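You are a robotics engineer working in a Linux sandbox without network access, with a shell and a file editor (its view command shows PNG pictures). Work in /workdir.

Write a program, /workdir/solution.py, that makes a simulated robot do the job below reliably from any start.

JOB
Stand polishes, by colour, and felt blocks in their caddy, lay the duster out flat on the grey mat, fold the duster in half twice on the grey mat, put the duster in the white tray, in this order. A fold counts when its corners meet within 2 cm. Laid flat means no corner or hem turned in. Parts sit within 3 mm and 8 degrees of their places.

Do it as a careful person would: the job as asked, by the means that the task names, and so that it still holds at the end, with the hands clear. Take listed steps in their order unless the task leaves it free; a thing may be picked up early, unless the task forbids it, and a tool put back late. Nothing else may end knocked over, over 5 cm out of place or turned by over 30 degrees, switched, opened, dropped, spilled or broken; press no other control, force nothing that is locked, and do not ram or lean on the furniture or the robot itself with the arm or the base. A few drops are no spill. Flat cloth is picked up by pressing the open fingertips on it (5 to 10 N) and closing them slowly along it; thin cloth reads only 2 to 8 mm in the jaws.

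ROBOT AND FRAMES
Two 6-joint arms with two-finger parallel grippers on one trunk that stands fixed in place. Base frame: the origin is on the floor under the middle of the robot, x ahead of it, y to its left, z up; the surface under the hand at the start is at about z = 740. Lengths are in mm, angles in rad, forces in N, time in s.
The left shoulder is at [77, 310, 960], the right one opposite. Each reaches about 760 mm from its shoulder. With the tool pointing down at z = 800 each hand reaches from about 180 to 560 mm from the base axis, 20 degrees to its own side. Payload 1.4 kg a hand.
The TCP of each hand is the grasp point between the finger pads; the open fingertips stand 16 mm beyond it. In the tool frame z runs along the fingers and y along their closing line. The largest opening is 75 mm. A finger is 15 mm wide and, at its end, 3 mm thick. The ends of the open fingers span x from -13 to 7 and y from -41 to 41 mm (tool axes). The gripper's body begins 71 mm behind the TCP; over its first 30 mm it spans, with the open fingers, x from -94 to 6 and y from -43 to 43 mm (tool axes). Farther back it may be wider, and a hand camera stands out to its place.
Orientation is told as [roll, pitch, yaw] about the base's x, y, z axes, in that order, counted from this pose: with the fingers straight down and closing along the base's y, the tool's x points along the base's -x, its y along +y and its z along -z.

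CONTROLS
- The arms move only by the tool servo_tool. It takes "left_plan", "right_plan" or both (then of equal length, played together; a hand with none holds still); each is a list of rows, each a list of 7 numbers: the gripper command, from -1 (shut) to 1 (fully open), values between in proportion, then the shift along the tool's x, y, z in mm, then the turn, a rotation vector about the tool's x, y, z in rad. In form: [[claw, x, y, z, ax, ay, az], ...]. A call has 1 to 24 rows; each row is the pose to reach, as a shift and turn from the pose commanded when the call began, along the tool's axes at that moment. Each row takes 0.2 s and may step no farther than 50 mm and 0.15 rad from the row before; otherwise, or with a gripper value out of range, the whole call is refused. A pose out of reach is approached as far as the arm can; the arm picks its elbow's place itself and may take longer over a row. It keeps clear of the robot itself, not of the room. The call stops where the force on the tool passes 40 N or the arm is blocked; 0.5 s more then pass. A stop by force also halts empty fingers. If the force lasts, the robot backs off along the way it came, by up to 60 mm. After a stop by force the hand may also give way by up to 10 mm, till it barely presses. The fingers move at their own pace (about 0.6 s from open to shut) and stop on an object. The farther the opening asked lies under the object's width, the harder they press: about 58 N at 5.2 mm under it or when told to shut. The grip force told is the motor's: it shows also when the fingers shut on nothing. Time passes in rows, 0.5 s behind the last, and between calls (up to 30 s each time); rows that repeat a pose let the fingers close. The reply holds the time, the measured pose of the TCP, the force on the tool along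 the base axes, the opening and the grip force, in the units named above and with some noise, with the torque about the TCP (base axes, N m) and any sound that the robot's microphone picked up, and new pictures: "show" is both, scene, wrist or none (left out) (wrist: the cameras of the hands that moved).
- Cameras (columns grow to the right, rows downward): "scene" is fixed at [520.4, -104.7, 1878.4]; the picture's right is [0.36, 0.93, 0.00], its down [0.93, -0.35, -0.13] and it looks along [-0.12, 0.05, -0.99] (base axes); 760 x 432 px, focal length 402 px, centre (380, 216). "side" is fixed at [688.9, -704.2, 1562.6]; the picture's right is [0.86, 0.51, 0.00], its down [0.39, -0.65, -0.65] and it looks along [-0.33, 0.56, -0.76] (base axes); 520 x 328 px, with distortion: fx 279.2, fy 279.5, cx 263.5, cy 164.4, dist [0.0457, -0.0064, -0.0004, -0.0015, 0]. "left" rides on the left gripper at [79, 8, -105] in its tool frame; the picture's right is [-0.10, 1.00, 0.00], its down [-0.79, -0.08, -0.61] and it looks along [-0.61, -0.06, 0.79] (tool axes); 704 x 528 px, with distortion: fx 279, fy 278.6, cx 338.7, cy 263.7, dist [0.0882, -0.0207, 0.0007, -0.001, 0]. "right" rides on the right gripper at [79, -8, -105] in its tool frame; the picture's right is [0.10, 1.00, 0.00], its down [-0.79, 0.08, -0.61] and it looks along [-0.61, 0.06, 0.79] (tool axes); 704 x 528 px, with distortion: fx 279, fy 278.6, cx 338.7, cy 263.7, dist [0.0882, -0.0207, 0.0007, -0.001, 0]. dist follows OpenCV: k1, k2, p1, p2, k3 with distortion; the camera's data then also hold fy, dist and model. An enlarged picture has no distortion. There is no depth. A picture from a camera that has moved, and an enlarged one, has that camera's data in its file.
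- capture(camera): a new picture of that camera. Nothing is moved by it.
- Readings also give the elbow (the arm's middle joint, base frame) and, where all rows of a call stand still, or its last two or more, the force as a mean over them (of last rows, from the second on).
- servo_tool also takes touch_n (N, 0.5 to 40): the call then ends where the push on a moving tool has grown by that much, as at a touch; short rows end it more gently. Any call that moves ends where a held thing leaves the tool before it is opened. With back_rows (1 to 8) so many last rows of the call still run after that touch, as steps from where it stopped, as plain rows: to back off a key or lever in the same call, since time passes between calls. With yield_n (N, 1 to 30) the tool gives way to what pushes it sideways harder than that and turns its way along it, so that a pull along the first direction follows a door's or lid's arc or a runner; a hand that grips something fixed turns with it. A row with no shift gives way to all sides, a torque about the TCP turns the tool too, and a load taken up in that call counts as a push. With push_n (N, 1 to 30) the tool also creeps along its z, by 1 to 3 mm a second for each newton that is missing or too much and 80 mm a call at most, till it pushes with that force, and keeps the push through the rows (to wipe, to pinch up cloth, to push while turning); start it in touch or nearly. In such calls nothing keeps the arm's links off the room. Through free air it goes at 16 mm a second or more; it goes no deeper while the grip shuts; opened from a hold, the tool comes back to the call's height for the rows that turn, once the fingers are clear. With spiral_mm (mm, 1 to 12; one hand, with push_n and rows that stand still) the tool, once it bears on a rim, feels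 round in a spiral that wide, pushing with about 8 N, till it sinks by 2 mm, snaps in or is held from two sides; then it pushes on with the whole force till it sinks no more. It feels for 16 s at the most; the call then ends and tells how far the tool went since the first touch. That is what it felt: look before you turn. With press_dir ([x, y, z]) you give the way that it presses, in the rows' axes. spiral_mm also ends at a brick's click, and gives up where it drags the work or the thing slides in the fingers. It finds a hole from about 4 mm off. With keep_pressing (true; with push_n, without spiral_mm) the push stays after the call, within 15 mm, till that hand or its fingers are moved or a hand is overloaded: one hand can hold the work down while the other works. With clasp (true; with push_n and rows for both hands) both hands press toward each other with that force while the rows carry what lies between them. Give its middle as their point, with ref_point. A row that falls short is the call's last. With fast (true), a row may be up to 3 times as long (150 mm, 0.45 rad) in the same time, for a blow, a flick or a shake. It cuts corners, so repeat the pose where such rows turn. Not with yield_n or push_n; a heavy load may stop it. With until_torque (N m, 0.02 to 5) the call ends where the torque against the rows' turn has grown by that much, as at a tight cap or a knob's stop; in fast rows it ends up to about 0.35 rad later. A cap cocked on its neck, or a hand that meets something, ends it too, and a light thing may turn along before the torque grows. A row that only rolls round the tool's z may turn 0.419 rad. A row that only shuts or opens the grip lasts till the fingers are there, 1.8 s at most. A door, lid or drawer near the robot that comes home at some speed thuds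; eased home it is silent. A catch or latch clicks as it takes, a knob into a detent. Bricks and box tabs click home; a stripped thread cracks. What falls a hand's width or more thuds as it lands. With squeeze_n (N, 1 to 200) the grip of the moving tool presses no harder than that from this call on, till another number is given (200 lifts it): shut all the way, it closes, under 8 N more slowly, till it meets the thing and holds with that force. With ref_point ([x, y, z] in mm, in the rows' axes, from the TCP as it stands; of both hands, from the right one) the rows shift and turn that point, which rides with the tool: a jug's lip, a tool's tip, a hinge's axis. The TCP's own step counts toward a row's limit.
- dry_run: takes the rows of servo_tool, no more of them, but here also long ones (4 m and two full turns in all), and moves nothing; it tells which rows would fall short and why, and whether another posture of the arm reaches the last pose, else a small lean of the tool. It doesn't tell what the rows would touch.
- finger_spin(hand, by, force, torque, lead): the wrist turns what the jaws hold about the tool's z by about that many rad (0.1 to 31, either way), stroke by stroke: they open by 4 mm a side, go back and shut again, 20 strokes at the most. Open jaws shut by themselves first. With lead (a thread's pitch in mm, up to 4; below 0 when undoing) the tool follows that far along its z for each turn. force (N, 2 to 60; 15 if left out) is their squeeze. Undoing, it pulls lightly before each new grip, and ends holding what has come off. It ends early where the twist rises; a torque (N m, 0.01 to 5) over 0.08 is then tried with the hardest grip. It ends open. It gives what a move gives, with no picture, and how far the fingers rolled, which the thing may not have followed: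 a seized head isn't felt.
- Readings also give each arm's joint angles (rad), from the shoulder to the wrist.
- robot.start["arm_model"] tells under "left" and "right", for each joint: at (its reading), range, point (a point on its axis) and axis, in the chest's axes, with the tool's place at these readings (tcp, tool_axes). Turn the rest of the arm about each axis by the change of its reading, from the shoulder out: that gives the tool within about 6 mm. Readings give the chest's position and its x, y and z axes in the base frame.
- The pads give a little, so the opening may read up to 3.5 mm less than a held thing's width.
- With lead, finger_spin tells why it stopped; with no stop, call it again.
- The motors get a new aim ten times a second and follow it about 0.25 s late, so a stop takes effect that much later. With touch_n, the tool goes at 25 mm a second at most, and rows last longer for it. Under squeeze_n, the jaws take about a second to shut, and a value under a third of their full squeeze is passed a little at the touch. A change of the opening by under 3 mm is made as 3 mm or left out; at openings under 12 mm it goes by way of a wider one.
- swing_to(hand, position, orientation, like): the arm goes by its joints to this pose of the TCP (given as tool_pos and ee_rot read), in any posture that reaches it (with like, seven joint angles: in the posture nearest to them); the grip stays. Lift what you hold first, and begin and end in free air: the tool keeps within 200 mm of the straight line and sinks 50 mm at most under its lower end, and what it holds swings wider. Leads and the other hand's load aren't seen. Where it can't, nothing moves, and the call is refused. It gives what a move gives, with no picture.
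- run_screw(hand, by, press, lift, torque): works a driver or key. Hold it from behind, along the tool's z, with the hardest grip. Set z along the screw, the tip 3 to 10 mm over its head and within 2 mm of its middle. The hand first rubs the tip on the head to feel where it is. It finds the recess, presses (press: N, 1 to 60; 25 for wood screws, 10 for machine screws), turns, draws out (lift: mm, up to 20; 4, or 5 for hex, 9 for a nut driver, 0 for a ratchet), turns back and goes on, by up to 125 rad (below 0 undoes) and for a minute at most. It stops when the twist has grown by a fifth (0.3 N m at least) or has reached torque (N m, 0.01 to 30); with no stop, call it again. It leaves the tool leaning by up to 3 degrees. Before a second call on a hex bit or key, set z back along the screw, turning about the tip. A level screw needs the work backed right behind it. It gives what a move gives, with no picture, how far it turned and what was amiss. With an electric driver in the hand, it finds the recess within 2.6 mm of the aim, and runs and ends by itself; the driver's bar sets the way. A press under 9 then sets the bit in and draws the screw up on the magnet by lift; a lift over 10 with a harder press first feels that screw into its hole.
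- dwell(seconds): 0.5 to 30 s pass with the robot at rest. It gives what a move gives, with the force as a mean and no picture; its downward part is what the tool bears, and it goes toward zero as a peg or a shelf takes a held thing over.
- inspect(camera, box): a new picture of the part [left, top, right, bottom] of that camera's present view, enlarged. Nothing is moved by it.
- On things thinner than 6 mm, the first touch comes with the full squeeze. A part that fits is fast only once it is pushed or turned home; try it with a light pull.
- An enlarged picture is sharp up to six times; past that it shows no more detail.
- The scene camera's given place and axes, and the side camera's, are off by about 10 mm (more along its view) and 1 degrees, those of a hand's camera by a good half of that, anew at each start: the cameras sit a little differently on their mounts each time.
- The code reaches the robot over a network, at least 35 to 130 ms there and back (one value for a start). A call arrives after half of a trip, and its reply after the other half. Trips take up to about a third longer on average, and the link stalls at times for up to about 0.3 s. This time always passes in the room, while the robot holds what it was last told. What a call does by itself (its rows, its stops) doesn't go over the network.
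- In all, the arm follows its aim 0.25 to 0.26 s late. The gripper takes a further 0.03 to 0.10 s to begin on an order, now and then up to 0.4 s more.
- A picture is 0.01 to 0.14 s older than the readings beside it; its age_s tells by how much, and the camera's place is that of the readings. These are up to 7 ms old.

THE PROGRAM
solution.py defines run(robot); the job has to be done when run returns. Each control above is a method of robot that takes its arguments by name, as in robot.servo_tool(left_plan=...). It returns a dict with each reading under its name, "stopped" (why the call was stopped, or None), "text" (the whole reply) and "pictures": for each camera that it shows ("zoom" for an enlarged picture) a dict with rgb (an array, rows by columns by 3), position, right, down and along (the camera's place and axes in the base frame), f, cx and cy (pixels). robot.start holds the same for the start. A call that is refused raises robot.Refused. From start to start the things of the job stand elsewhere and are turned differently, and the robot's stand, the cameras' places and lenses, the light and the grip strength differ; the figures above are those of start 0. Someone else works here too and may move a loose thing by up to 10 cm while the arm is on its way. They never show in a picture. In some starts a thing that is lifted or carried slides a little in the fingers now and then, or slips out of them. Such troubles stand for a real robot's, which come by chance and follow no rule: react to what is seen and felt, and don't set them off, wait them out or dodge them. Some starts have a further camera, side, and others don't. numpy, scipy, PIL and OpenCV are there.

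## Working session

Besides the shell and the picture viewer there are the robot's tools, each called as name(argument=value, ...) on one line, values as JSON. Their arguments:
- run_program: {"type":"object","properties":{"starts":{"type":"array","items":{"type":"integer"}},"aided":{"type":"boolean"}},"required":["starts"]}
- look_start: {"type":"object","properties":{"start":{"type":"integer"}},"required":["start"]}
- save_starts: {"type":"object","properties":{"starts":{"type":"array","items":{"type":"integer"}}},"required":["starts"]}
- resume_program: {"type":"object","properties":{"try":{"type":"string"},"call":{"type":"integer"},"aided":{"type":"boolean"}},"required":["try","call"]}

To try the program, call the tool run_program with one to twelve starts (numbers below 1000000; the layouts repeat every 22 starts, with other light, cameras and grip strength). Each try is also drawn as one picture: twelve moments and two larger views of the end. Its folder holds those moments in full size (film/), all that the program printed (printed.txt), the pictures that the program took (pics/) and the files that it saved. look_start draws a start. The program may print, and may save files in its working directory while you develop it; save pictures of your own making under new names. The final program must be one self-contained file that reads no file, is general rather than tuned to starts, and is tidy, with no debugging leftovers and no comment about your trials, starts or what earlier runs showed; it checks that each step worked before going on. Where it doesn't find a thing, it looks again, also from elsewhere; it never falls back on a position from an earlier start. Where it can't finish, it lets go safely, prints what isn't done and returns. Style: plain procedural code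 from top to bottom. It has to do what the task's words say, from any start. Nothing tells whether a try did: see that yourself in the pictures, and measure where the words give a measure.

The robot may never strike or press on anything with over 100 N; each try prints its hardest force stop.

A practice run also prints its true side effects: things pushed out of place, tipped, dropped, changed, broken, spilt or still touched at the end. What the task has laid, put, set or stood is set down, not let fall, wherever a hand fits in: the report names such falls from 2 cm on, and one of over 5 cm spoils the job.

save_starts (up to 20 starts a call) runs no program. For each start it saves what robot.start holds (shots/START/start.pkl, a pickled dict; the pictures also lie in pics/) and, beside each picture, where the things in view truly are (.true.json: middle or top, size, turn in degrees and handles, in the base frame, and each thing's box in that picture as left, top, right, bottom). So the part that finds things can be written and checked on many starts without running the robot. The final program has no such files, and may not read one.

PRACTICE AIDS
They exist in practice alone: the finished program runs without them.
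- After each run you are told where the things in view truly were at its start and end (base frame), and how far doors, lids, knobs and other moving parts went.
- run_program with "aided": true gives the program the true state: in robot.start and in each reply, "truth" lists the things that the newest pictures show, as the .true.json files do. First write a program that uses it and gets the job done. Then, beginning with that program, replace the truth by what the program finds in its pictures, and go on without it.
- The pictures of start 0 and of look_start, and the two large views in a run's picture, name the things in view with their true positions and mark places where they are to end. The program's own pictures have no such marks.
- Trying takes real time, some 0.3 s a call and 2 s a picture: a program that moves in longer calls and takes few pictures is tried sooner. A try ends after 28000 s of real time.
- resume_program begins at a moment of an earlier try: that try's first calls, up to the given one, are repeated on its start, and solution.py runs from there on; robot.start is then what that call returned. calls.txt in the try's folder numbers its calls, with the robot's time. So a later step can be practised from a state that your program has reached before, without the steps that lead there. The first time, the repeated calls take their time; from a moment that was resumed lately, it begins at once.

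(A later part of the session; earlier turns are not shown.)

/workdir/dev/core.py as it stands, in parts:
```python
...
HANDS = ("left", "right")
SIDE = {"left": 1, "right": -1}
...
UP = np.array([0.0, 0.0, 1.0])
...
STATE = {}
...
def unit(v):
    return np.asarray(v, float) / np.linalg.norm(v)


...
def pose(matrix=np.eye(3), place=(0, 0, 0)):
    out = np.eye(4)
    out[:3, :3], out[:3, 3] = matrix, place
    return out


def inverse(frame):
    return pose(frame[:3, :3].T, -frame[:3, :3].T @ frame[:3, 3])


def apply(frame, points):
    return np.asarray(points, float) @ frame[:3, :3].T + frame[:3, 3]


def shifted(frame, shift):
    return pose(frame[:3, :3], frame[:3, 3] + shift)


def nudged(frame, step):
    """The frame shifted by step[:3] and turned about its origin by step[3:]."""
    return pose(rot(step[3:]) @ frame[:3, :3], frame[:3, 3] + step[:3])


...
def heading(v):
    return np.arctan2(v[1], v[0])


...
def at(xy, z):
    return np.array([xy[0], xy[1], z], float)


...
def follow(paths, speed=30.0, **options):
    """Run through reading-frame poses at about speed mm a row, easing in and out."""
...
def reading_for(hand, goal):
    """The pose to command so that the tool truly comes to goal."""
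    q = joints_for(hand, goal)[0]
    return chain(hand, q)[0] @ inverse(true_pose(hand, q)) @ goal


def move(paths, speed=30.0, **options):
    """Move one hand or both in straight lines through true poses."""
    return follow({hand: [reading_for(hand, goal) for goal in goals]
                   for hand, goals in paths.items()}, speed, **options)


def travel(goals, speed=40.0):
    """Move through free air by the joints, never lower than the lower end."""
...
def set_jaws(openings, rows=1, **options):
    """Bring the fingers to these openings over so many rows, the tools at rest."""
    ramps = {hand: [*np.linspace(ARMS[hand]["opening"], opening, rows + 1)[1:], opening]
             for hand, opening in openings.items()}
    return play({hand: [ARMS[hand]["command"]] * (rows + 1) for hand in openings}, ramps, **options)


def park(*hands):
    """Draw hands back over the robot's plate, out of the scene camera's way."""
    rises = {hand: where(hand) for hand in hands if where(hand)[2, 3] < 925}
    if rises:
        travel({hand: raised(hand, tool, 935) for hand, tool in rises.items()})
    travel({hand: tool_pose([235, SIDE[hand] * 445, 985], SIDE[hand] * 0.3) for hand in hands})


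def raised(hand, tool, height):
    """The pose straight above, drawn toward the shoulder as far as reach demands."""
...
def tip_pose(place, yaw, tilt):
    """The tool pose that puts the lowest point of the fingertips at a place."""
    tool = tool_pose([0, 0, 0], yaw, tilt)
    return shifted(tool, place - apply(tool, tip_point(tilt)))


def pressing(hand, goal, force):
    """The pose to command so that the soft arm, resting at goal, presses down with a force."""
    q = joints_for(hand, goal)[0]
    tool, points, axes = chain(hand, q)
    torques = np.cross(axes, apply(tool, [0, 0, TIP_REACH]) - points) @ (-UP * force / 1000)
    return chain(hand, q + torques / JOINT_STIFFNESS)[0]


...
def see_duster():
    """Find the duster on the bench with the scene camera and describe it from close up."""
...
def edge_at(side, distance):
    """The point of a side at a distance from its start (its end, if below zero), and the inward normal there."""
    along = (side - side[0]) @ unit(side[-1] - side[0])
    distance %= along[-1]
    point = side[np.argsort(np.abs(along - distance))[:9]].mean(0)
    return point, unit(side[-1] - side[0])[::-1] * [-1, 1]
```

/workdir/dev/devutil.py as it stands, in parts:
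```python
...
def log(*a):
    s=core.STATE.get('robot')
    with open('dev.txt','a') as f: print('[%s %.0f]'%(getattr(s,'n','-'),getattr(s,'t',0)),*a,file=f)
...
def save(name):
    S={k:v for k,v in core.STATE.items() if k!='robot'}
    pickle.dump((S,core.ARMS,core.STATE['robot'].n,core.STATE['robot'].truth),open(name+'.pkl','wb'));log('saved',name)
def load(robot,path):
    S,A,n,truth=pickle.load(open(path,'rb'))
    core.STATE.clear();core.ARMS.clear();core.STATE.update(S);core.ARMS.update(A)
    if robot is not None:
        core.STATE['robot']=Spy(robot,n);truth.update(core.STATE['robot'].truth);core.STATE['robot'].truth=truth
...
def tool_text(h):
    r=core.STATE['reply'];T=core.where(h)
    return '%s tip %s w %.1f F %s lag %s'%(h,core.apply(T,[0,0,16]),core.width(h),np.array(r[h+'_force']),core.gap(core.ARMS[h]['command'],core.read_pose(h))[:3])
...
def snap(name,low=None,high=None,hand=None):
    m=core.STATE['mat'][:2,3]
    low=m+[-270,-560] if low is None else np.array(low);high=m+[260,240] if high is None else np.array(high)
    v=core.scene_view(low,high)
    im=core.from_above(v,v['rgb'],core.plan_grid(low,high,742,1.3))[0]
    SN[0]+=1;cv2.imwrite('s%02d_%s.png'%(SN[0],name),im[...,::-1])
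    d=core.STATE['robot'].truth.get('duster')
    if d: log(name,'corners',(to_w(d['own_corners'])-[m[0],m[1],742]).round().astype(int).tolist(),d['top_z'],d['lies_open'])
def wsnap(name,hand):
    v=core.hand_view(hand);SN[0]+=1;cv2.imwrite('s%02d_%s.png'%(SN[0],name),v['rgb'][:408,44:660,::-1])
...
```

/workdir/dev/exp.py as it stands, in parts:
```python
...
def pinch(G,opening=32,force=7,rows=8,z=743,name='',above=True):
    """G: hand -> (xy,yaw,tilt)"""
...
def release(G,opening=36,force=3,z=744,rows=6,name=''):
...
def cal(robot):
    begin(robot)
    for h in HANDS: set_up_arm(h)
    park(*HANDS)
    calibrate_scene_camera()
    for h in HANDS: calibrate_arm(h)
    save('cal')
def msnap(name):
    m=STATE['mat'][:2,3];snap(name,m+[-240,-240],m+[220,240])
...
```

```bash
cd /workdir; cat dev/src/50_calibration.py dev/src/70_duster_vision.py dev/devutil.py dev/exp.py dev/last.sh dev/snaps.py dev/build.py; cat solution.py
```

```text
# ---------------------------------------------------------------- calibration

# Where the very ends of the open fingers show, in the tool frame.
TIP_MARK = np.array([7.0, 39.4, 16.0])


def mat_lines():
    """Points, directions and normals along the mat's edges and along its grid lines."""
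    edges, grid = [], []
    for turn in (rot(UP * k * np.pi / 2) for k in range(4)):
        edges += [[turn @ [MAT_HALF, a, 0], turn[:, 1], turn[:, 0]] for a in np.arange(-176, 177, 8)]
        grid += [[turn @ [g, a + part, 0], turn[:, 1], turn[:, 0]] for g in np.arange(20, 141, GRID_PITCH)
                 for a in np.arange(-180, 180, GRID_PITCH) for part in (10, 20, 30)]
    mat = STATE["mat"]
    return [(apply(mat, lines[:, 0]), lines[:, 1] @ mat[:3, :3].T, lines[:, 2] @ mat[:3, :3].T)
            for lines in (np.array(edges), np.array(grid))]


def search_mat(view, low, high, yaws):
    """The best place and turn of the mat's square in a view, and how well it matches."""
    step, half = 4.0, MAT_HALF + 28
    points = plan_grid(np.array(low) - half, np.array(high) + half, MAT_Z, step)
    plan, seen = from_above(view, greenness(log_colours(view)), points)
    seen &= clear_of_gripper(view, project(view, points))
    low_green, high_green = np.percentile(plan[seen], [15, 70])
    plan = (np.clip((plan - low_green) / max(high_green - low_green, 0.1), 0, 1) - 0.5) * seen
    offsets = plan_grid((-half, -half), (half + 1, half + 1), 0, step)
    best = (-np.inf,)
    for yaw in yaws:
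        depth = np.abs(offsets @ rot(UP * yaw))[..., :2].max(-1) - MAT_HALF
        pattern = np.sign(depth) * (np.abs(depth) < 20) - 0.1 * (depth < -20)
        match = cv2.matchTemplate(plan.astype(np.float32), pattern.astype(np.float32), cv2.TM_CCORR)
        row, column = np.unravel_index(match.argmax(), match.shape)
        score = 2 * match.max() / np.abs(pattern).sum()
        if score > best[0]:
            best = (score, flat_pose(points[row, column, :2] + half, MAT_Z, yaw))
    return best


def fit_to_mat(view, reach, prior):
    """Refit a view's pose to the mat; gives the fit's firmness, or None if it is poor."""
    logs = log_colours(view)
    green, light = greenness(logs), logs.mean(-1)
    edges, grid = mat_lines()

    def seek(within):
        findings = [(find_edges(view, green, *edges, within), 0.06)]
        if within < 8:
            findings.append((find_edges(view, light, *grid, within, ridge=True), 0.025))
        return strong(findings)

    stages = [(r, r / 2.5) for r in (24, 14, 9, 6, 4, 2.5, 2) if r <= reach]
    miss, hessian = fit_camera(view, seek, stages, np.array(prior))
    good = np.abs(miss) < 1
    return hessian if good.sum() > 110 and good.mean() > 0.7 else None


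def calibrate_scene_camera():
    """Find the mat, which fixes the frame, and fit the scene camera's pose to it."""
    for _ in range(3):
        picture = STATE["robot"].capture(camera="scene")["pictures"]["scene"]
        STATE["scene"] = dict(picture, pose=camera_pose(picture))
        score, STATE["mat"] = search_mat(STATE["scene"], (280, -350), (680, 450), np.radians(np.arange(-44, 45, 2)))
        middle = STATE["mat"][:2, 3]
        view = scene_view(middle - 205, middle + 205)
        if score > 0.3 and fit_to_mat(view, 14, [10, 10, 15, 0.02, 0.02, 0.02]) is not None:
            STATE["scene"]["pose"] = view["pose"]
            return
        travel({hand: tool_pose([150, SIDE[hand] * 480, 1000], SIDE[hand] * 0.9) for hand in HANDS})
    raise Unfinished("the grey mat was not found")


def finger_tips(views):
    """Pixels of the two open fingers' ends, from the mean of views with differing backgrounds."""
    light = np.log(np.mean([view["rgb"].mean(-1) for view in views], axis=0) + 4)
    tips = []
    for side in (1, -1):
        guess = project(views[0], TIP_MARK * [1, side, 1], ARMS[views[0]["hand"]]["told_mount"])
        left, top = np.round(guess).astype(int) - 30
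        patch = cv2.resize(light[top:top + 60, left:left + 60], None, fx=4, fy=4, interpolation=cv2.INTER_CUBIC)
        dark = patch < (np.percentile(patch, 3) + np.median(patch[:60])) / 2
        labels = cv2.connectedComponents(dark.astype(np.uint8))[1]
        bottom = labels[-1][labels[-1] > 0]
        if not len(bottom):
            return None
        rows, columns = np.nonzero(labels == np.bincount(bottom).argmax())
        end = rows < rows.min() + 10
        tips.append([left + (columns[end].mean() + 0.5) / 4 - 0.5, top + rows.min() / 4 - 0.5])
    return np.array(tips)


def fit_mount(hand, views):
    """Find where the hand's camera really sits relative to the fingers."""
    arm, tips = ARMS[hand], finger_tips(views)
    if tips is not None:
        marks = [TIP_MARK, TIP_MARK * [1, -1, 1]]
        prior = np.array([4, 4, 4, 0.006, 0.006, 0.006])
        fit = least_squares(lambda s: np.r_[
            (project(views[0], marks, nudged(arm["told_mount"], s)) - tips).ravel() / 0.5, s / prior], np.zeros(6))
        if fit.cost < 15:
            arm["mount"] = nudged(arm["told_mount"], fit.x)


def fit_arm(hand):
    """Fit the arm's errors to all sightings of its camera's true pose."""
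    arm = ARMS[hand]

    def residuals(scaled):
        misses = [s["weight"] @ gap(s["pose"], true_pose(hand, s["joints"], scaled * ERROR_SCALE, s["torques"])
                                    @ arm["mount"]) for s in arm["sightings"]]
        return np.r_[np.concatenate([m / (1 + m @ m / 40) ** 0.25 for m in misses]), scaled]

    arm["errors"] = least_squares(residuals, arm["errors"] / ERROR_SCALE, max_nfev=12).x * ERROR_SCALE


def add_sighting(view, hessian):
    """Keep a view's fitted pose as evidence of its arm's errors."""
    spread = np.linalg.inv(hessian) + np.diag(np.array([0.7, 0.7, 0.7, 0.003, 0.003, 0.003]) ** 2)
    ARMS[view["hand"]]["sightings"].append({
        "pose": view["pose"], "joints": view["joints"], "torques": weight_torques(view["hand"], view["joints"]),
        "weight": np.linalg.cholesky(np.linalg.inv(spread)).T})


def calibrate_arm(hand):
    """Look at the mat from a spread of postures and fit the arm's errors."""
    arm, side, middle = ARMS[hand], SIDE[hand], STATE["mat"][:2, 3]
    views = []
    for ahead, aside, height, turn, tilt in [
            (-80, 60, 945, 0.5, 0.0), (-120, 100, 900, 1.0, 0.0), (-110, -60, 860, 0.9, -0.1),
            (-10, -70, 860, -0.5, 0.3), (90, 0, 880, 0.0, 0.5), (70, 70, 870, 1.0, 0.3),
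            (0, 40, 830, -0.9, 0.1), (-90, 40, 840, -0.2, 0.2), (-40, 80, 930, 0.4, 0.3)]:
        place = at(middle + [ahead, side * aside], height)
        yaw = heading(place - arm["points"][0]) + side * turn
        travel({hand: raised(hand, tool_pose(place, yaw, tilt), height)})
        STATE["reply"] = STATE["robot"].dwell(seconds=0.5)
        view = hand_view(hand)
        views.append(view)
        if len(arm["sightings"]) < 2:
            yaws = yaw_of(STATE["mat"]) + np.radians(np.arange(-8, 9, 2))
            view["pose"] = STATE["mat"] @ inverse(search_mat(view, middle - 90, middle + 90, yaws)[1]) @ view["pose"]
            hessian = fit_to_mat(view, 24, [30, 30, 20, 0.08, 0.08, 0.08])
        else:
            hessian = fit_to_mat(view, 14, [8, 8, 8, 0.03, 0.03, 0.03])
        if hessian is not None:
            add_sighting(view, hessian)
            fit_arm(hand)
    if len(arm["sightings"]) < 4:
        raise Unfinished(f"the {hand} hand's camera could not make out the mat")
    fit_mount(hand, views)
    fit_arm(hand)
    park(hand)


# ---------------------------------------------------------------- seeing the duster

CLOTH_Z = 743.0


def yellowness(logs):
    """High on the duster; low on bench, mat, tray and robot."""
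    return np.minimum(logs[..., 1] - logs[..., 2], 4 * (logs[..., 0] - logs[..., 1]) + 1.2)


def cloth_outline(view, low, high, step=1.0, z=CLOTH_Z):
    """The outline of the largest yellow patch in a rectangle, or None."""
    points = plan_grid(low, high, z, step)
    plan, seen = from_above(view, yellowness(log_colours(view)), points)
    clear = plan[seen & (plan > 0.7)]
    if len(clear) * step ** 2 < 4000:
        return None
    mask = (seen & (plan > max(0.55, 0.5 * np.median(clear)))).astype(np.uint8)
    mask = cv2.morphologyEx(mask, cv2.MORPH_OPEN, np.ones((3, 3), np.uint8))
    contour = max(cv2.findContours(mask, cv2.RETR_EXTERNAL, cv2.CHAIN_APPROX_NONE)[0], key=cv2.contourArea)[:, 0]
    outline = points[contour[:, 1], contour[:, 0], :2]
    return outline if area_of(outline) > 0 else outline[::-1]


def area_of(outline):
    x, y = np.asarray(outline).T
    return (x @ np.roll(y, -1) - y @ np.roll(x, -1)) / 2


def corner_indices(outline):
    """Where along an outline the corners of the largest quadrilateral inside it lie."""
    hull = np.sort(cv2.convexHull(outline.astype(np.float32), returnPoints=False).ravel())
    points = outline[hull]
    best = (0, None)
    for i, j in itertools.combinations(range(len(hull)), 2):
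        chord, offsets = points[j] - points[i], points - points[i]
        heights = chord[0] * offsets[:, 1] - chord[1] * offsets[:, 0]
        if np.ptp(heights) > best[0]:
            best = (np.ptp(heights), [i, j, heights.argmin(), heights.argmax()])
    return np.sort(hull[best[1]])


def describe_cloth(outline):
    """Corners and sides of an outline, counter-clockwise from the near right corner."""
    marks = corner_indices(outline)
    marks = np.roll(marks, -outline[marks].sum(1).argmin())
    sides = [np.roll(outline, -a, axis=0)[:(b - a) % len(outline) + 1] for a, b in zip(marks, np.roll(marks, -1))]
    return {"outline": outline, "corners": outline[marks], "sides": sides, "area": area_of(outline),
            "middle": outline[marks].mean(0)}


def see_duster():
    """Find the duster on the bench with the scene camera and describe it from close up."""
    middle = STATE["mat"][:2, 3]
    outline = cloth_outline(scene_view(), middle + [-270, -760], middle + [380, 400], 3.0)
    if outline is None:
        return None
    low, high = outline.min(0) - 20, outline.max(0) + 20
    view = scene_view(low, high)
    outline = cloth_outline(view, low, high)
    return None if outline is None else dict(describe_cloth(outline), view=view)


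def edge_at(side, distance):
    """The point of a side at a distance from its start (its end, if below zero), and the inward normal there."""
    along = (side - side[0]) @ unit(side[-1] - side[0])
    distance %= along[-1]
    point = side[np.argsort(np.abs(along - distance))[:9]].mean(0)
    return point, unit(side[-1] - side[0])[::-1] * [-1, 1]


import pickle,numpy as np,core,cv2,time
np.set_printoptions(linewidth=200,suppress=True,precision=1)
class Spy:
    """Counts calls, keeps the newest truth, and logs."""
    def __init__(s,robot,n=0): s.r=robot;s.n=n;s.start=robot.start;s.Refused=robot.Refused;s.truth={};s.keep(robot.start);s.f=open('dev.txt','a');s.t=robot.start.get('time_s',0)
    def keep(s,r):
        seen=set()
        for t in r.get('truth') or []:
            k=t['name']+('2' if t['name'] in seen else '');seen.add(t['name']);s.truth[k]=t
    def __getattr__(s,name):
        def f(**kw):
            r=getattr(s.r,name)(**kw);s.n+=1;s.keep(r);s.t=r.get('time_s',s.t)
            if r.get('stopped') or 'out of reach' in r['text'] or 'sound' in r['text']:
                log('call',s.n,name,'stopped:',r.get('stopped'),[l for l in r['text'].split('\n') if 'reach' in l or 'sound' in l])
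            return r
        return f
def log(*a):
    s=core.STATE.get('robot')
    with open('dev.txt','a') as f: print('[%s %.0f]'%(getattr(s,'n','-'),getattr(s,'t',0)),*a,file=f)
def begin(robot):
    core.STATE.clear();core.ARMS.clear()
    core.STATE.update(robot=Spy(robot),reply=robot.start)
def save(name):
    S={k:v for k,v in core.STATE.items() if k!='robot'}
    pickle.dump((S,core.ARMS,core.STATE['robot'].n,core.STATE['robot'].truth),open(name+'.pkl','wb'));log('saved',name)
def load(robot,path):
    S,A,n,truth=pickle.load(open(path,'rb'))
    core.STATE.clear();core.ARMS.clear();core.STATE.update(S);core.ARMS.update(A)
    if robot is not None:
        core.STATE['robot']=Spy(robot,n);truth.update(core.STATE['robot'].truth);core.STATE['robot'].truth=truth
def to_w(p):
    """true base frame -> the program's mat frame"""
    m=core.STATE['robot'].truth['grey mat']
    return core.apply(core.STATE['mat'],np.array(p,float)-m['top'])
def tool_text(h):
    r=core.STATE['reply'];T=core.where(h)
    return '%s tip %s w %.1f F %s lag %s'%(h,core.apply(T,[0,0,16]),core.width(h),np.array(r[h+'_force']),core.gap(core.ARMS[h]['command'],core.read_pose(h))[:3])
SN=[0]
def snap(name,low=None,high=None,hand=None):
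    m=core.STATE['mat'][:2,3]
    low=m+[-270,-560] if low is None else np.array(low);high=m+[260,240] if high is None else np.array(high)
    v=core.scene_view(low,high)
    im=core.from_above(v,v['rgb'],core.plan_grid(low,high,742,1.3))[0]
    SN[0]+=1;cv2.imwrite('s%02d_%s.png'%(SN[0],name),im[...,::-1])
    d=core.STATE['robot'].truth.get('duster')
    if d: log(name,'corners',(to_w(d['own_corners'])-[m[0],m[1],742]).round().astype(int).tolist(),d['top_z'],d['lies_open'])
def wsnap(name,hand):
    v=core.hand_view(hand);SN[0]+=1;cv2.imwrite('s%02d_%s.png'%(SN[0],name),v['rgb'][:408,44:660,::-1])
def corners(): return to_w(core.STATE['robot'].truth['duster']['own_corners'])
import core
from core import *
from devutil import *
KP=[]
def keepkp(h):
    r=STATE['reply'];q=read_joints(h);qc=ideal_joints(h,ARMS[h]['command'],q)[0];T,P,A=chain(h,q)
    tau=np.cross(A,T[:3,3]-P)@np.array(r[h+'_force'])/1000+A@np.array(r[h+'_wrist_torque'])
    log('kp',h,(q-qc)*1000,tau*10)
def pinch(G,opening=32,force=7,rows=8,z=743,name='',above=True):
    """G: hand -> (xy,yaw,tilt)"""
    T={h:tip_pose(at(g[0],z),g[1],g[2]) for h,g in G.items()}
    set_jaws({h:opening for h in G})
    travel({h:raised(h,T[h],T[h][2,3]+90) for h in G})
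    move({h:[shifted(T[h],UP*12)] for h in G},20)
    settle({h:reading_for(h,shifted(T[h],UP*12)) for h in G},1.5,2)
    follow({h:[reading_for(h,T[h]),pressing(h,T[h],force)] for h in G},8)
    for h in G: log(tool_text(h),'want',G[h][0]);keepkp(h)
    set_jaws({h:0 for h in G},rows)
    for h in G: log(tool_text(h))
    move({h:[shifted(T[h],UP*15)] for h in G},10)
    for h in G:
        log(tool_text(h))
        if name: wsnap(name,h)
def release(G,opening=36,force=3,z=744,rows=6,name=''):
    T={h:tip_pose(at(g[0],z),g[1],g[2]) for h,g in G.items()}
    if force: follow({h:[reading_for(h,T[h]),pressing(h,T[h],force)] for h in G},8)
    else: move({h:[T[h]] for h in G},8)
    for h in G:
        log('rel',tool_text(h),'want',G[h][0])
        if name: wsnap(name,h)
    set_jaws({h:opening for h in G},rows)
    move({h:[shifted(T[h],UP*30),raised(h,T[h],T[h][2,3]+100)] for h in G},15)
def arc(G0,G1,height,z0=758,z1=752,n=12,speed=15):
    P={}
    for h in G0:
        a,b=G0[h],G1[h];P[h]=[]
        for s in np.linspace(0,1,n+1)[1:]:
            u=(1-np.cos(np.pi*s))/2*.5+s*.5
            xy=a[0]+(b[0]-a[0])*u
            P[h].append(tip_pose(at(xy,z0+(z1-z0)*u+height*np.sin(np.pi*s)**.8),a[1]+(b[1]-a[1])*u,a[2]+(b[2]-a[2])*u))
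    move(P,speed)
def cal(robot):
    begin(robot)
    for h in HANDS: set_up_arm(h)
    park(*HANDS)
    calibrate_scene_camera()
    for h in HANDS: calibrate_arm(h)
    save('cal')
def msnap(name):
    m=STATE['mat'][:2,3];snap(name,m+[-240,-240],m+[220,240])
def zsnap(name,hand,w=70):
    v=STATE['scene'];a=ARMS[hand]
    c=STATE.get('wc') or hand_view(hand);STATE['wc']=c
    u=project(c,[0,0,10],a['mount'])
    r=STATE['robot'].inspect(camera=hand,box=[int(u[0]-w*1.33),int(u[1]-w*1.2),int(u[0]+w*1.33),int(u[1]+w*.8)])
    SN[0]+=1;im=r['pictures']['zoom']['rgb'][...,::-1]
    cv2.imwrite('s%02d_%s.png'%(SN[0],name),cv2.resize(np.clip((im/255.)**.75*255,0,255).astype('uint8'),(400,300),interpolation=cv2.INTER_AREA))
def epinch(G,depth=22,opening=32,force=7,rows=8,z=743,name='',follow_in=1.0,lift=15,roll=0,verbose=True):
    """G: hand -> (edge point, inward unit, yaw, tilt): inner finger stands depth inside the edge"""
    T={};T1={}
    for h,(p,n,yaw,tilt) in G.items():
        y=direction(yaw+np.pi/2);y=y*np.sign(y@n)
        inner=p+n*depth
        T[h]=tip_pose(at(inner-y*opening/2,z),yaw,tilt);c=pose(place=at(inner-y*opening/2,z));T[h]=nudged(c,np.r_[0,0,0,np.cross(at(y,0),-UP)*roll])@inverse(c)@T[h];T1[h]=shifted(T[h],at(y*(opening/2-1)*follow_in,0))
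    set_jaws({h:opening for h in G})
    travel({h:raised(h,T[h],T[h][2,3]+70) for h in G})
    move({h:[shifted(T[h],UP*12)] for h in G},20)
    settle({h:reading_for(h,shifted(T[h],UP*12)) for h in G},1.5,2)
    follow({h:[reading_for(h,T[h]),pressing(h,T[h],force)] for h in G},8)
    for h in G:
        if verbose: log(tool_text(h),'want',apply(T[h],[0,0,16]))
    s=np.r_[np.linspace(0,1,rows+1)[1:],1]
    A={h:(pressing(h,T[h],force),pressing(h,T1[h],force)) for h in G}
    play({h:[blend(*A[h],k) for k in s] for h in G},{h:opening*(1-s) for h in G})
    for h in G:
        if verbose: log(tool_text(h))
        if name: zsnap(name+'b',h)
    move({h:[shifted(T1[h],UP*lift)] for h in G},10)
    for h in G:
        if verbose: log(tool_text(h))
    return T1
cd /workdir; date; d=$(ls -t runs | head -1); echo $d; grep -v "left the tool" runs/$d/dev.txt | cut -c1-${3:-200}; cat runs/$d/printed.txt | tail -5; cd dev; python3 snaps.py $1 $2 $d
import sys,glob
from mont import *
fs=[f for r in sys.argv[3:] for f in sorted(glob.glob('/workdir/runs/'+r+('' if r.endswith('png') else '/s[0-9]*.png')))]
mont([cv2.imread(f) for f in fs],int(sys.argv[1]),'/workdir/out/a.png',float(sys.argv[2]),[f.split('/')[-2].split('start')[-1]+' '+f.split('/')[-1][:-4] for f in fs])
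import glob
src=''.join(open(f).read() for f in sorted(glob.glob('/workdir/dev/src/*.py')))
open('/workdir/dev/core.py','w').write(src.rstrip()+'\n')
import sys; sys.path.insert(0,'/workdir/dev')
from exp import *
def run(robot):
    load(robot,'/workdir/runs/007_start15/cal.pkl')
    h='right'
    V=[(34,30,0,7,2,50),(34,30,.3,7,2,150),(22,32,0,7,0,100),(22,32,.3,7,0,220)]
    for i,(depth,opening,tilt,force,sd,dist) in enumerate(V):
        d=see_duster();p,n=edge_at(d['sides'][sd],dist)
        yaw=wrapped(heading(n)+np.pi/2,np.pi)
        T=tip_pose(at(p+n*(depth-opening/2),742),yaw,tilt)
        set_jaws({h:opening});travel({h:shifted(T,UP*70)});move({h:[shifted(T,UP*12)]},20)
        follow({h:[reading_for(h,T),pressing(h,T,force)]},8)
        log(i,tool_text(h),STATE['reply'][h+'_wrist_torque']);zsnap('v%d'%i,h,45)
        for o in (opening-7,opening-14,opening-21,0):
            set_jaws({h:o},2);log(i,tool_text(h),STATE['reply'][h+'_wrist_torque']);zsnap('v%d'%i,h,45)
        move({h:[shifted(T,UP*30)]},10);zsnap('v%d'%i,h,45)
        move({h:[shifted(T,at(-n*5,8))]},15)
        set_jaws({h:30},2)
        move({h:[shifted(T,at(-n*5,50))]},25)
        park(h)
```

View /workdir/start0/pics/000_scene.png

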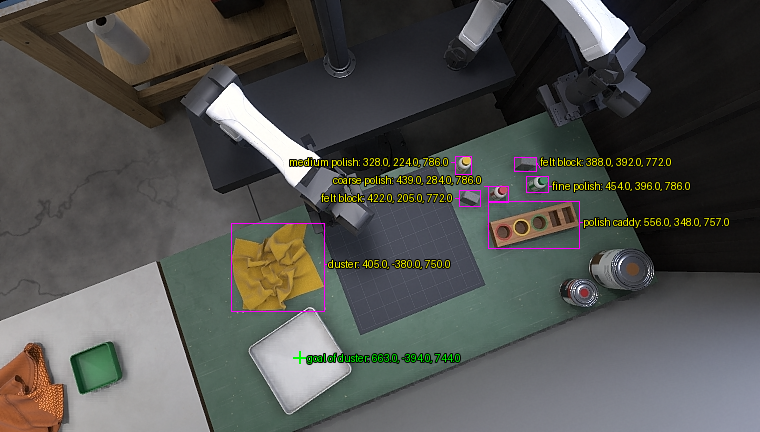

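View /workdir/runs/003_start3/pics/001_zoom.png

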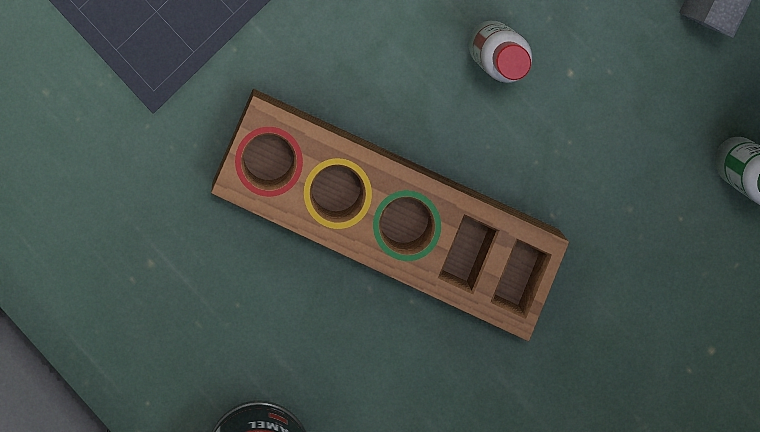

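```bash
cd /workdir; ls shots/3 shots/3/pics; cat shots/3/pics/*scene.true.json | head -150; nproc; free -g
```

```text
shots/3:
pics
start.pkl

shots/3/pics:
000_left.json
000_left.png
000_left.true.json
000_right.json
000_right.png
000_right.true.json
000_scene.json
000_scene.png
000_scene.true.json
000_side.json
000_side.png
000_side.true.json
{"time_s": 0.0, "things": [{"name": "polish caddy", "centre": [589.0, 420.0, 757.0], "size": [238.0, 72.0, 34.0], "yaw": 112.0, "tilt": 0, "foot_top_z": [740.0, 774.0], "box": [376, 313, 455, 369]}, {"name": "coarse polish", "centre": [455.0, 392.0, 786.0], "size": [34.0, 34.0, 93.0], "yaw": -70.0, "tilt": 0, "foot_top_z": [740.0, 833.0], "box": [433, 298, 447, 311]}, {"name": "medium polish", "centre": [458.0, 278.0, 787.0], "size": [34.0, 34.0, 93.0], "yaw": 126.0, "tilt": 4, "foot_top_z": [739.0, 835.0], "box": [407, 272, 420, 285]}, {"name": "fine polish", "centre": [385.0, 570.0, 786.0], "size": [34.0, 34.0, 93.0], "yaw": -64.0, "tilt": 0, "foot_top_z": [740.0, 833.0], "box": [487, 323, 506, 339]}, {"name": "felt block", "centre": [318.0, 472.0, 772.0], "size": [22.0, 42.0, 65.0], "yaw": 108.0, "tilt": 0, "foot_top_z": [740.0, 805.0], "box": [480, 284, 497, 301]}, {"name": "felt block", "centre": [353.0, 387.0, 772.0], "size": [22.0, 42.0, 65.0], "yaw": -59.0, "tilt": 0, "foot_top_z": [740.0, 805.0], "box": [454, 273, 468, 288]}, {"name": "duster", "centre": [388.0, -279.0, 740.0], "corners": [[533.0, -125.0, 742.0], [237.0, -125.0, 720.0], [238.0, -426.0, 728.0], [538.0, -427.0, 741.0]], "top_z": 743.0, "own_corners": [[237.0, -125.0, 720.0], [238.0, -426.0, 728.0], [538.0, -427.0, 741.0], [533.0, -125.0, 742.0]], "lies_open": 1.0, "box": [253, 89, 354, 205]}, {"name": "grey mat", "top": [475.0, 70.0, 742.0], "size": [380.0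, 380.0], "yaw": -90.0}, {"name": "white tray", "top": [687.0, -272.0, 744.0], "size": [200.0, 200.0], "yaw": -82.0}]}2
               total        used        free      shared  buff/cache   available
Mem:               3           0           3           0           0           3
Swap:              0           0           0
```

```bash
cd /workdir; cat > solution.py <<'E'
import sys; sys.path.insert(0,'/workdir/dev')
from exp import *
def run(robot):
    load(robot,'/workdir/runs/007_start15/cal.pkl')
    m=STATE['mat'][:2,3]; log('mat',m)
    h='left'
    d=see_duster();sd=d['sides'][2];L=np.linalg.norm(sd[-1]-sd[0]);p,n=edge_at(sd,150)
    log(d['corners'],L,p,n)
    yaw=heading(n)
    pinch({h:(p+n*22,yaw,0.5)},opening=36,z=742)
    goal=m+[-10,150-22]
    move({h:[tip_pose(at(p+n*22,770),yaw,.5),tip_pose(at(goal+[0,-90],770),-np.pi/2,.5),tip_pose(at(goal,755),-np.pi/2,.5)]},20)
    release({h:(goal,-np.pi/2,.5)},force=0,z=746,opening=40)
    park(h);msnap('laid');save('laid')
    d=see_duster();c=d['corners'];log(c-m)
    a=(c[0]+c[1])/2;b=(c[2]+c[3])/2;u=unit(b-a)
    G={'left':(b-u*45,heading(-u),.45),'right':(a+u*45,heading(u),.45)}
    pinch(G,opening=40,z=743,name='p')
    def poses(x,z,roll=0):
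        out={}
        for h in HANDS:
            T=tip_pose(at(m+[x,SIDE[h]*104],z),-SIDE[h]*np.pi/2,.45)
            c=pose(place=at(m+[x,SIDE[h]*104],z))
            out[h]=nudged(c,np.r_[0,0,0,0,-roll,0])@inverse(c)@T
        return out
    def go(L,speed): 
        P=[poses(*l) for l in L];move({h:[p[h] for p in P] for h in HANDS},speed)
    go([(-10,800,.1),(0,915,.35)],20)
    for h in HANDS: log(tool_text(h));wsnap('up',h)
    STATE['robot'].dwell(seconds=1)
    go([(-15,890,.35),(-60,830,.4),(-130,770,.4),(-150,752,.4)],15)
    for h in HANDS: log(tool_text(h));wsnap('dn',h)
    set_jaws({h:30 for h in HANDS},4)
    go([(-150,790,.4),(-150,850,.2)],15)
    park(*HANDS);msnap('fold1');save('fold1')
E
```

```text
(no output)
```

resume_program(try="007_start15", call=60, aided=true)

```text
start 15: the program ran to its end; ended at 173 s after 39 calls; force stops 0; side effects: none; picture: runs/011_start15/film.png
truly, at the start (base frame, mm): polish caddy middle [541.0, 361.0, 757.0], turned 87.0 degrees; coarse polish middle [432.0, 414.0, 786.0], turned -63.0 degrees; medium polish middle [353.0, 265.0, 786.0], turned 44.0 degrees; fine polish middle [367.0, 396.0, 786.0], turned 45.0 degrees; felt block middle [357.0, 524.0, 772.0], turned 155.0 degrees; felt block middle [280.0, 295.0, 772.0], turned 79.0 degrees; duster middle [352.0, -344.0, 741.0], its own corners [[195.0, -187.0, 740.0], [196.0, -489.0, 740.0], [500.0, -494.0, 741.0], [499.0, -192.0, 742.0]], 100% lying open; grey mat top [425.0, 20.0, 742.0], turned -90.0 degrees; white tray top [654.0, -319.0, 744.0], turned -93.0 degrees
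truly, at the end (base frame, mm): polish caddy middle [541.0, 361.0, 757.0], turned 87.0 degrees; coarse polish middle [432.0, 414.0, 786.0], turned -63.0 degrees; medium polish middle [353.0, 265.0, 786.0], turned 44.0 degrees; fine polish middle [367.0, 396.0, 786.0], turned 45.0 degrees; felt block middle [357.0, 524.0, 772.0], turned 155.0 degrees; felt block middle [280.0, 295.0, 772.0], turned 79.0 degrees; duster middle [316.0, 25.0, 745.0], its own corners [[397.0, 179.0, 743.0], [382.0, -123.0, 743.0], [365.0, -133.0, 744.0], [394.0, 167.0, 745.0]], 51% lying open; grey mat top [425.0, 20.0, 742.0], turned -90.0 degrees; white tray top [654.0, -319.0, 744.0], turned -93.0 degrees
```

```bash
cd /workdir; bash dev/last.sh 4 0.7
```

```text
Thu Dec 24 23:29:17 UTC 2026
011_start15
[60 90] mat [420.  22.]
[62 90] [[ 192. -486.]
 [ 493. -494.]
 [ 494. -194.]
 [ 189. -188.]] 305.05901068481813 [ 344.  -194.6] [-0. -1.]
[67 102] left tip [ 342.2 -220.7  743.9] w 35.9 F [ 1.5 -3.2  7.2] lag [ 13.5 -29.   42.5] want [ 343.6 -216.6]
[67 102] kp left [  0.8 -50.4 -35.7 -46.8 -16.1   0.8] [  1.1 -47.4 -32.1 -12.7  -1.6  -0.6]
[68 110] left tip [ 342.  -220.4  744. ] w 2.4 F [-0.4  0.4  6.5] lag [ 13.3 -28.8  42.6]
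[69 112] left tip [ 344.5 -221.   756.3] w 2.4 F [  7.1 -11.6  -1.9] lag [ 1.   1.6 -4.2]
[71 118] rel left tip [410.  141.4 751.8] w 2.4 F [-0.3  0.   3. ] lag [ 0.  -2.5  2.5] want [410. 150.]
[76 128] laid corners [[-147, 160, 1], [-153, -142, 1], [55, -175, 1], [125, 120, 2]] 770.0 0.83
[76 128] saved laid
[78 128] [[-153. -141.]
 [  55. -174.]
 [ 124.  120.]
 [-146.  160.]]
[83 138] left tip [402.  112.  747.2] w 39.7 F [-2.5 -0.2  7.3] lag [ 16.4 -11.8  19.3] want [403.3 117.4]
[83 138] kp left [ -1.2 -39.1 -18.5 -16.3 -28.6  -0.4] [  5.3 -22.2  -6.    4.   -4.4   1.3]
[83 138] right tip [378.4 -86.7 748. ] w 40.0 F [ 1.8  0.7 10.5] lag [19.3 13.  20. ] want [376.7 -90.9]
[83 138] kp right [ -4.1 -38.  -25.8 -18.  -24.5   3.8] [ -1.3 -40.2 -29.3  -7.4  -3.7  -0.1]
[84 147] left tip [402.4 111.8 747.2] w 2.2 F [-0.9 -0.2  8.4] lag [ 16.8 -12.   19.3]
[84 147] right tip [375.7 -84.1 748.1] w 7.3 F [0.7 0.5 9.1] lag [16.7 15.6 20.1]
[85 149] left tip [401.  111.2 757.4] w 2.2 F [ 0.4  0.3 -0.4] lag [-1.4  0.1 -3.7]
[86 149] right tip [376.6 -83.9 758.6] w 3.0 F [ 0.6  0.9 -0.5] lag [-0.8  0.6 -2.5]
[88 152] left tip [416.5 119.  913.3] w 2.2 F [ 0.1 -0.2 -1.4] lag [-2.3 -0.7 -4.6]
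[89 152] right tip [417.2 -76.5 914. ] w 2.7 F [ 1.7  0.6 -0.8] lag [-1.6 -0.8 -3.8]
[92 158] left tip [267.9 119.1 755.1] w 2.2 F [0.7 0.4 1.3] lag [-0.8 -0.6  0.3]
[93 158] right tip [270.1 -74.9 756.8] w 2.7 F [-0.8 -0.4  1.3] lag [1.4 0.7 2.1]
[99 172] fold1 corners [[-28, 159, 1], [-43, -143, 1], [-60, -153, 2], [-31, 147, 3]] 770.0 0.51
[99 172] saved fold1
```

View /workdir/out/a.png

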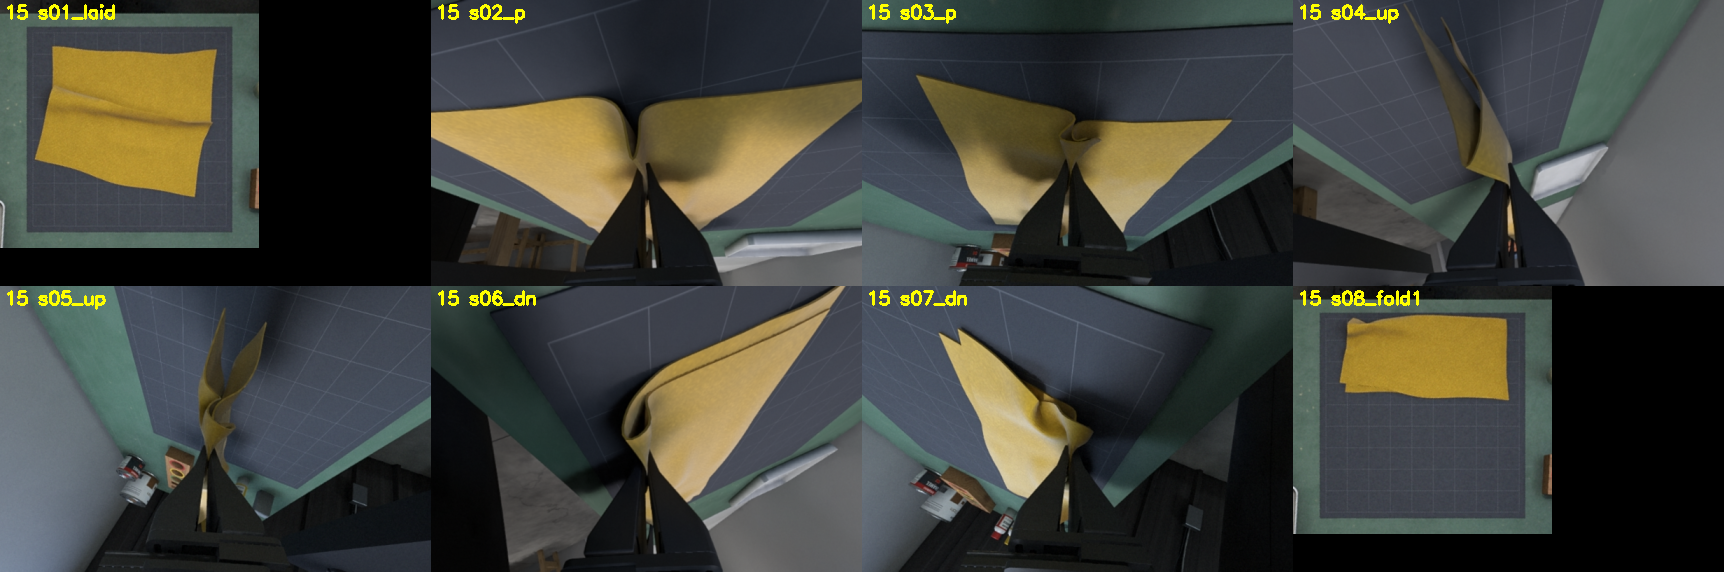

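```bash
cd /workdir; python3 - <<'E'
import json
for s in range(22):
    t={x['name']:x for x in json.load(open(f'shots/{s}/pics/000_scene.true.json'))['things']}
    m=t['grey mat']['top'];d=t.get('duster');tr=t.get('white tray')
    print(s,m[:2],[[int(c[0]-m[0]),int(c[1]-m[1]),int(c[2])] for c in d['own_corners']] if d else None,d and d['lies_open'],[tr['top'][0]-m[0],tr['top'][1]-m[1],tr['yaw']] if tr else None)
E
cat > solution.py <<'E'
import sys,os; sys.path.insert(0,'/workdir/dev')
from exp import *
def run(robot):
    s=int(os.getcwd().split('start')[-1])
    cal(robot)
    depth,force,tilt={15:(10,4,.5),3:(20,4,.5),4:(10,6,.5),9:(25,3,.5),11:(6,4,.5),14:(15,5,.6)}[s]
    m=STATE['mat'][:2,3]; log('mat',m,depth,force)
    h='left'
    snap('before')
    d=see_duster();sd=d['sides'][2];p,n=edge_at(sd,150)
    yaw=heading(n);p=p+n*depth
    T=tip_pose(at(p,742),yaw,tilt)
    travel({h:raised(h,T,830)});move({h:[shifted(T,UP*12)]},20)
    follow({h:[reading_for(h,T),pressing(h,T,force)]},8)
    log(tool_text(h))
    goal=m+[-10,150-depth]
    for k in range(4):
        P=[tip_pose(at(p+(goal-p)*u,743),yaw+(-np.pi/2-yaw)*u,tilt) for u in (k/4+1/8,k/4+1/4)]
        follow({h:[pressing(h,x,force) for x in P]},12)
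        log(tool_text(h),'want',apply(P[-1],[7,0,16]))
        if k<2: wsnap('d',h)
    move({h:[P[-1],shifted(P[-1],UP*40)]},10)
    park(h);snap('laid');save('laid')
E
```

```text
0 [475.0, -30.0] [[-160, -220, 741], [-193, -426, 741], [2, -472, 741], [27, -237, 741]] 0.52 [188.0, -364.0, -77.0]
1 [475.0, -30.0] [[-231, -159, 735], [-236, -460, 716], [55, -482, 741], [71, -181, 745]] 1.0 [186.0, -349.0, -86.0]
2 [425.0, 120.0] [[-232, -163, 736], [-238, -465, 730], [63, -479, 741], [71, -177, 746]] 1.0 [208.0, -308.0, -73.0]
3 [475.0, 70.0] [[-238, -195, 720], [-237, -496, 728], [63, -497, 741], [58, -195, 742]] 1.0 [212.0, -342.0, -82.0]
4 [425.0, 20.0] [[-225, -249, 741], [-238, -550, 726], [60, -574, 741], [78, -273, 742]] 1.0 [196.0, -353.0, -93.0]
5 [425.0, 170.0] [[-222, -173, 741], [-226, -474, 741], [78, -484, 741], [81, -184, 744]] 1.0 [190.0, -325.0, -88.0]
6 [475.0, 20.0] [[-229, -162, 737], [-236, -463, 716], [55, -488, 741], [73, -186, 744]] 1.0 [198.0, -326.0, -85.0]
7 [475.0, 120.0] [[-212, -184, 743], [-238, -483, 718], [54, -523, 741], [87, -237, 741]] 1.0 [196.0, -344.0, -64.0]
8 [425.0, 20.0] [[-226, -160, 740], [-237, -462, 733], [65, -481, 741], [77, -179, 745]] 1.0 [213.0, -355.0, -91.0]
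9 [425.0, 70.0] [[-237, -269, 735], [-228, -571, 741], [76, -566, 741], [66, -265, 742]] 1.0 [232.0, -318.0, -89.0]
10 [425.0, 170.0] [[-236, -260, 735], [-234, -559, 735], [68, -565, 741], [67, -265, 742]] 1.0 [179.0, -362.0, -94.0]
11 [475.0, -30.0] [[-237, -177, 728], [-238, -479, 727], [62, -486, 741], [63, -184, 744]] 1.0 [188.0, -322.0, -90.0]
12 [475.0, 70.0] [[-214, -195, 741], [-237, -496, 735], [65, -526, 741], [88, -225, 742]] 1.0 [213.0, -343.0, -81.0]
13 [475.0, 120.0] [[-233, -172, 737], [-231, -474, 738], [72, -478, 741], [70, -176, 746]] 1.0 [204.0, -325.0, -79.0]
14 [425.0, 20.0] [[-230, -245, 741], [-218, -547, 741], [86, -541, 741], [74, -239, 742]] 1.0 [208.0, -324.0, -93.0]
15 [425.0, 20.0] [[-230, -207, 740], [-229, -509, 740], [75, -514, 741], [74, -212, 742]] 1.0 [229.0, -339.0, -93.0]
16 [425.0, 20.0] [[-240, -181, 726], [-227, -483, 741], [77, -471, 741], [59, -170, 746]] 1.0 [185.0, -311.0, -83.0]
17 [475.0, 170.0] [[-234, -186, 735], [-238, -488, 727], [62, -501, 741], [68, -200, 742]] 1.0 [185.0, -348.0, -83.0]
18 [475.0, 20.0] [[-235, -211, 733], [-235, -512, 715], [55, -531, 741], [67, -229, 742]] 1.0 [181.0, -335.0, -89.0]
19 [475.0, 70.0] [[-235, -169, 734], [-237, -472, 732], [65, -480, 741], [67, -178, 746]] 1.0 [178.0, -349.0, -94.0]
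20 [475.0, 70.0] [[-160, -220, 741], [-193, -426, 741], [2, -472, 741], [27, -237, 741]] 0.52 [190.0, -335.0, -79.0]
21 [475.0, 70.0] [[-237, -222, 730], [-237, -522, 721], [59, -533, 741], [61, -235, 753]] 1.0 [187.0, -344.0, -72.0]
```

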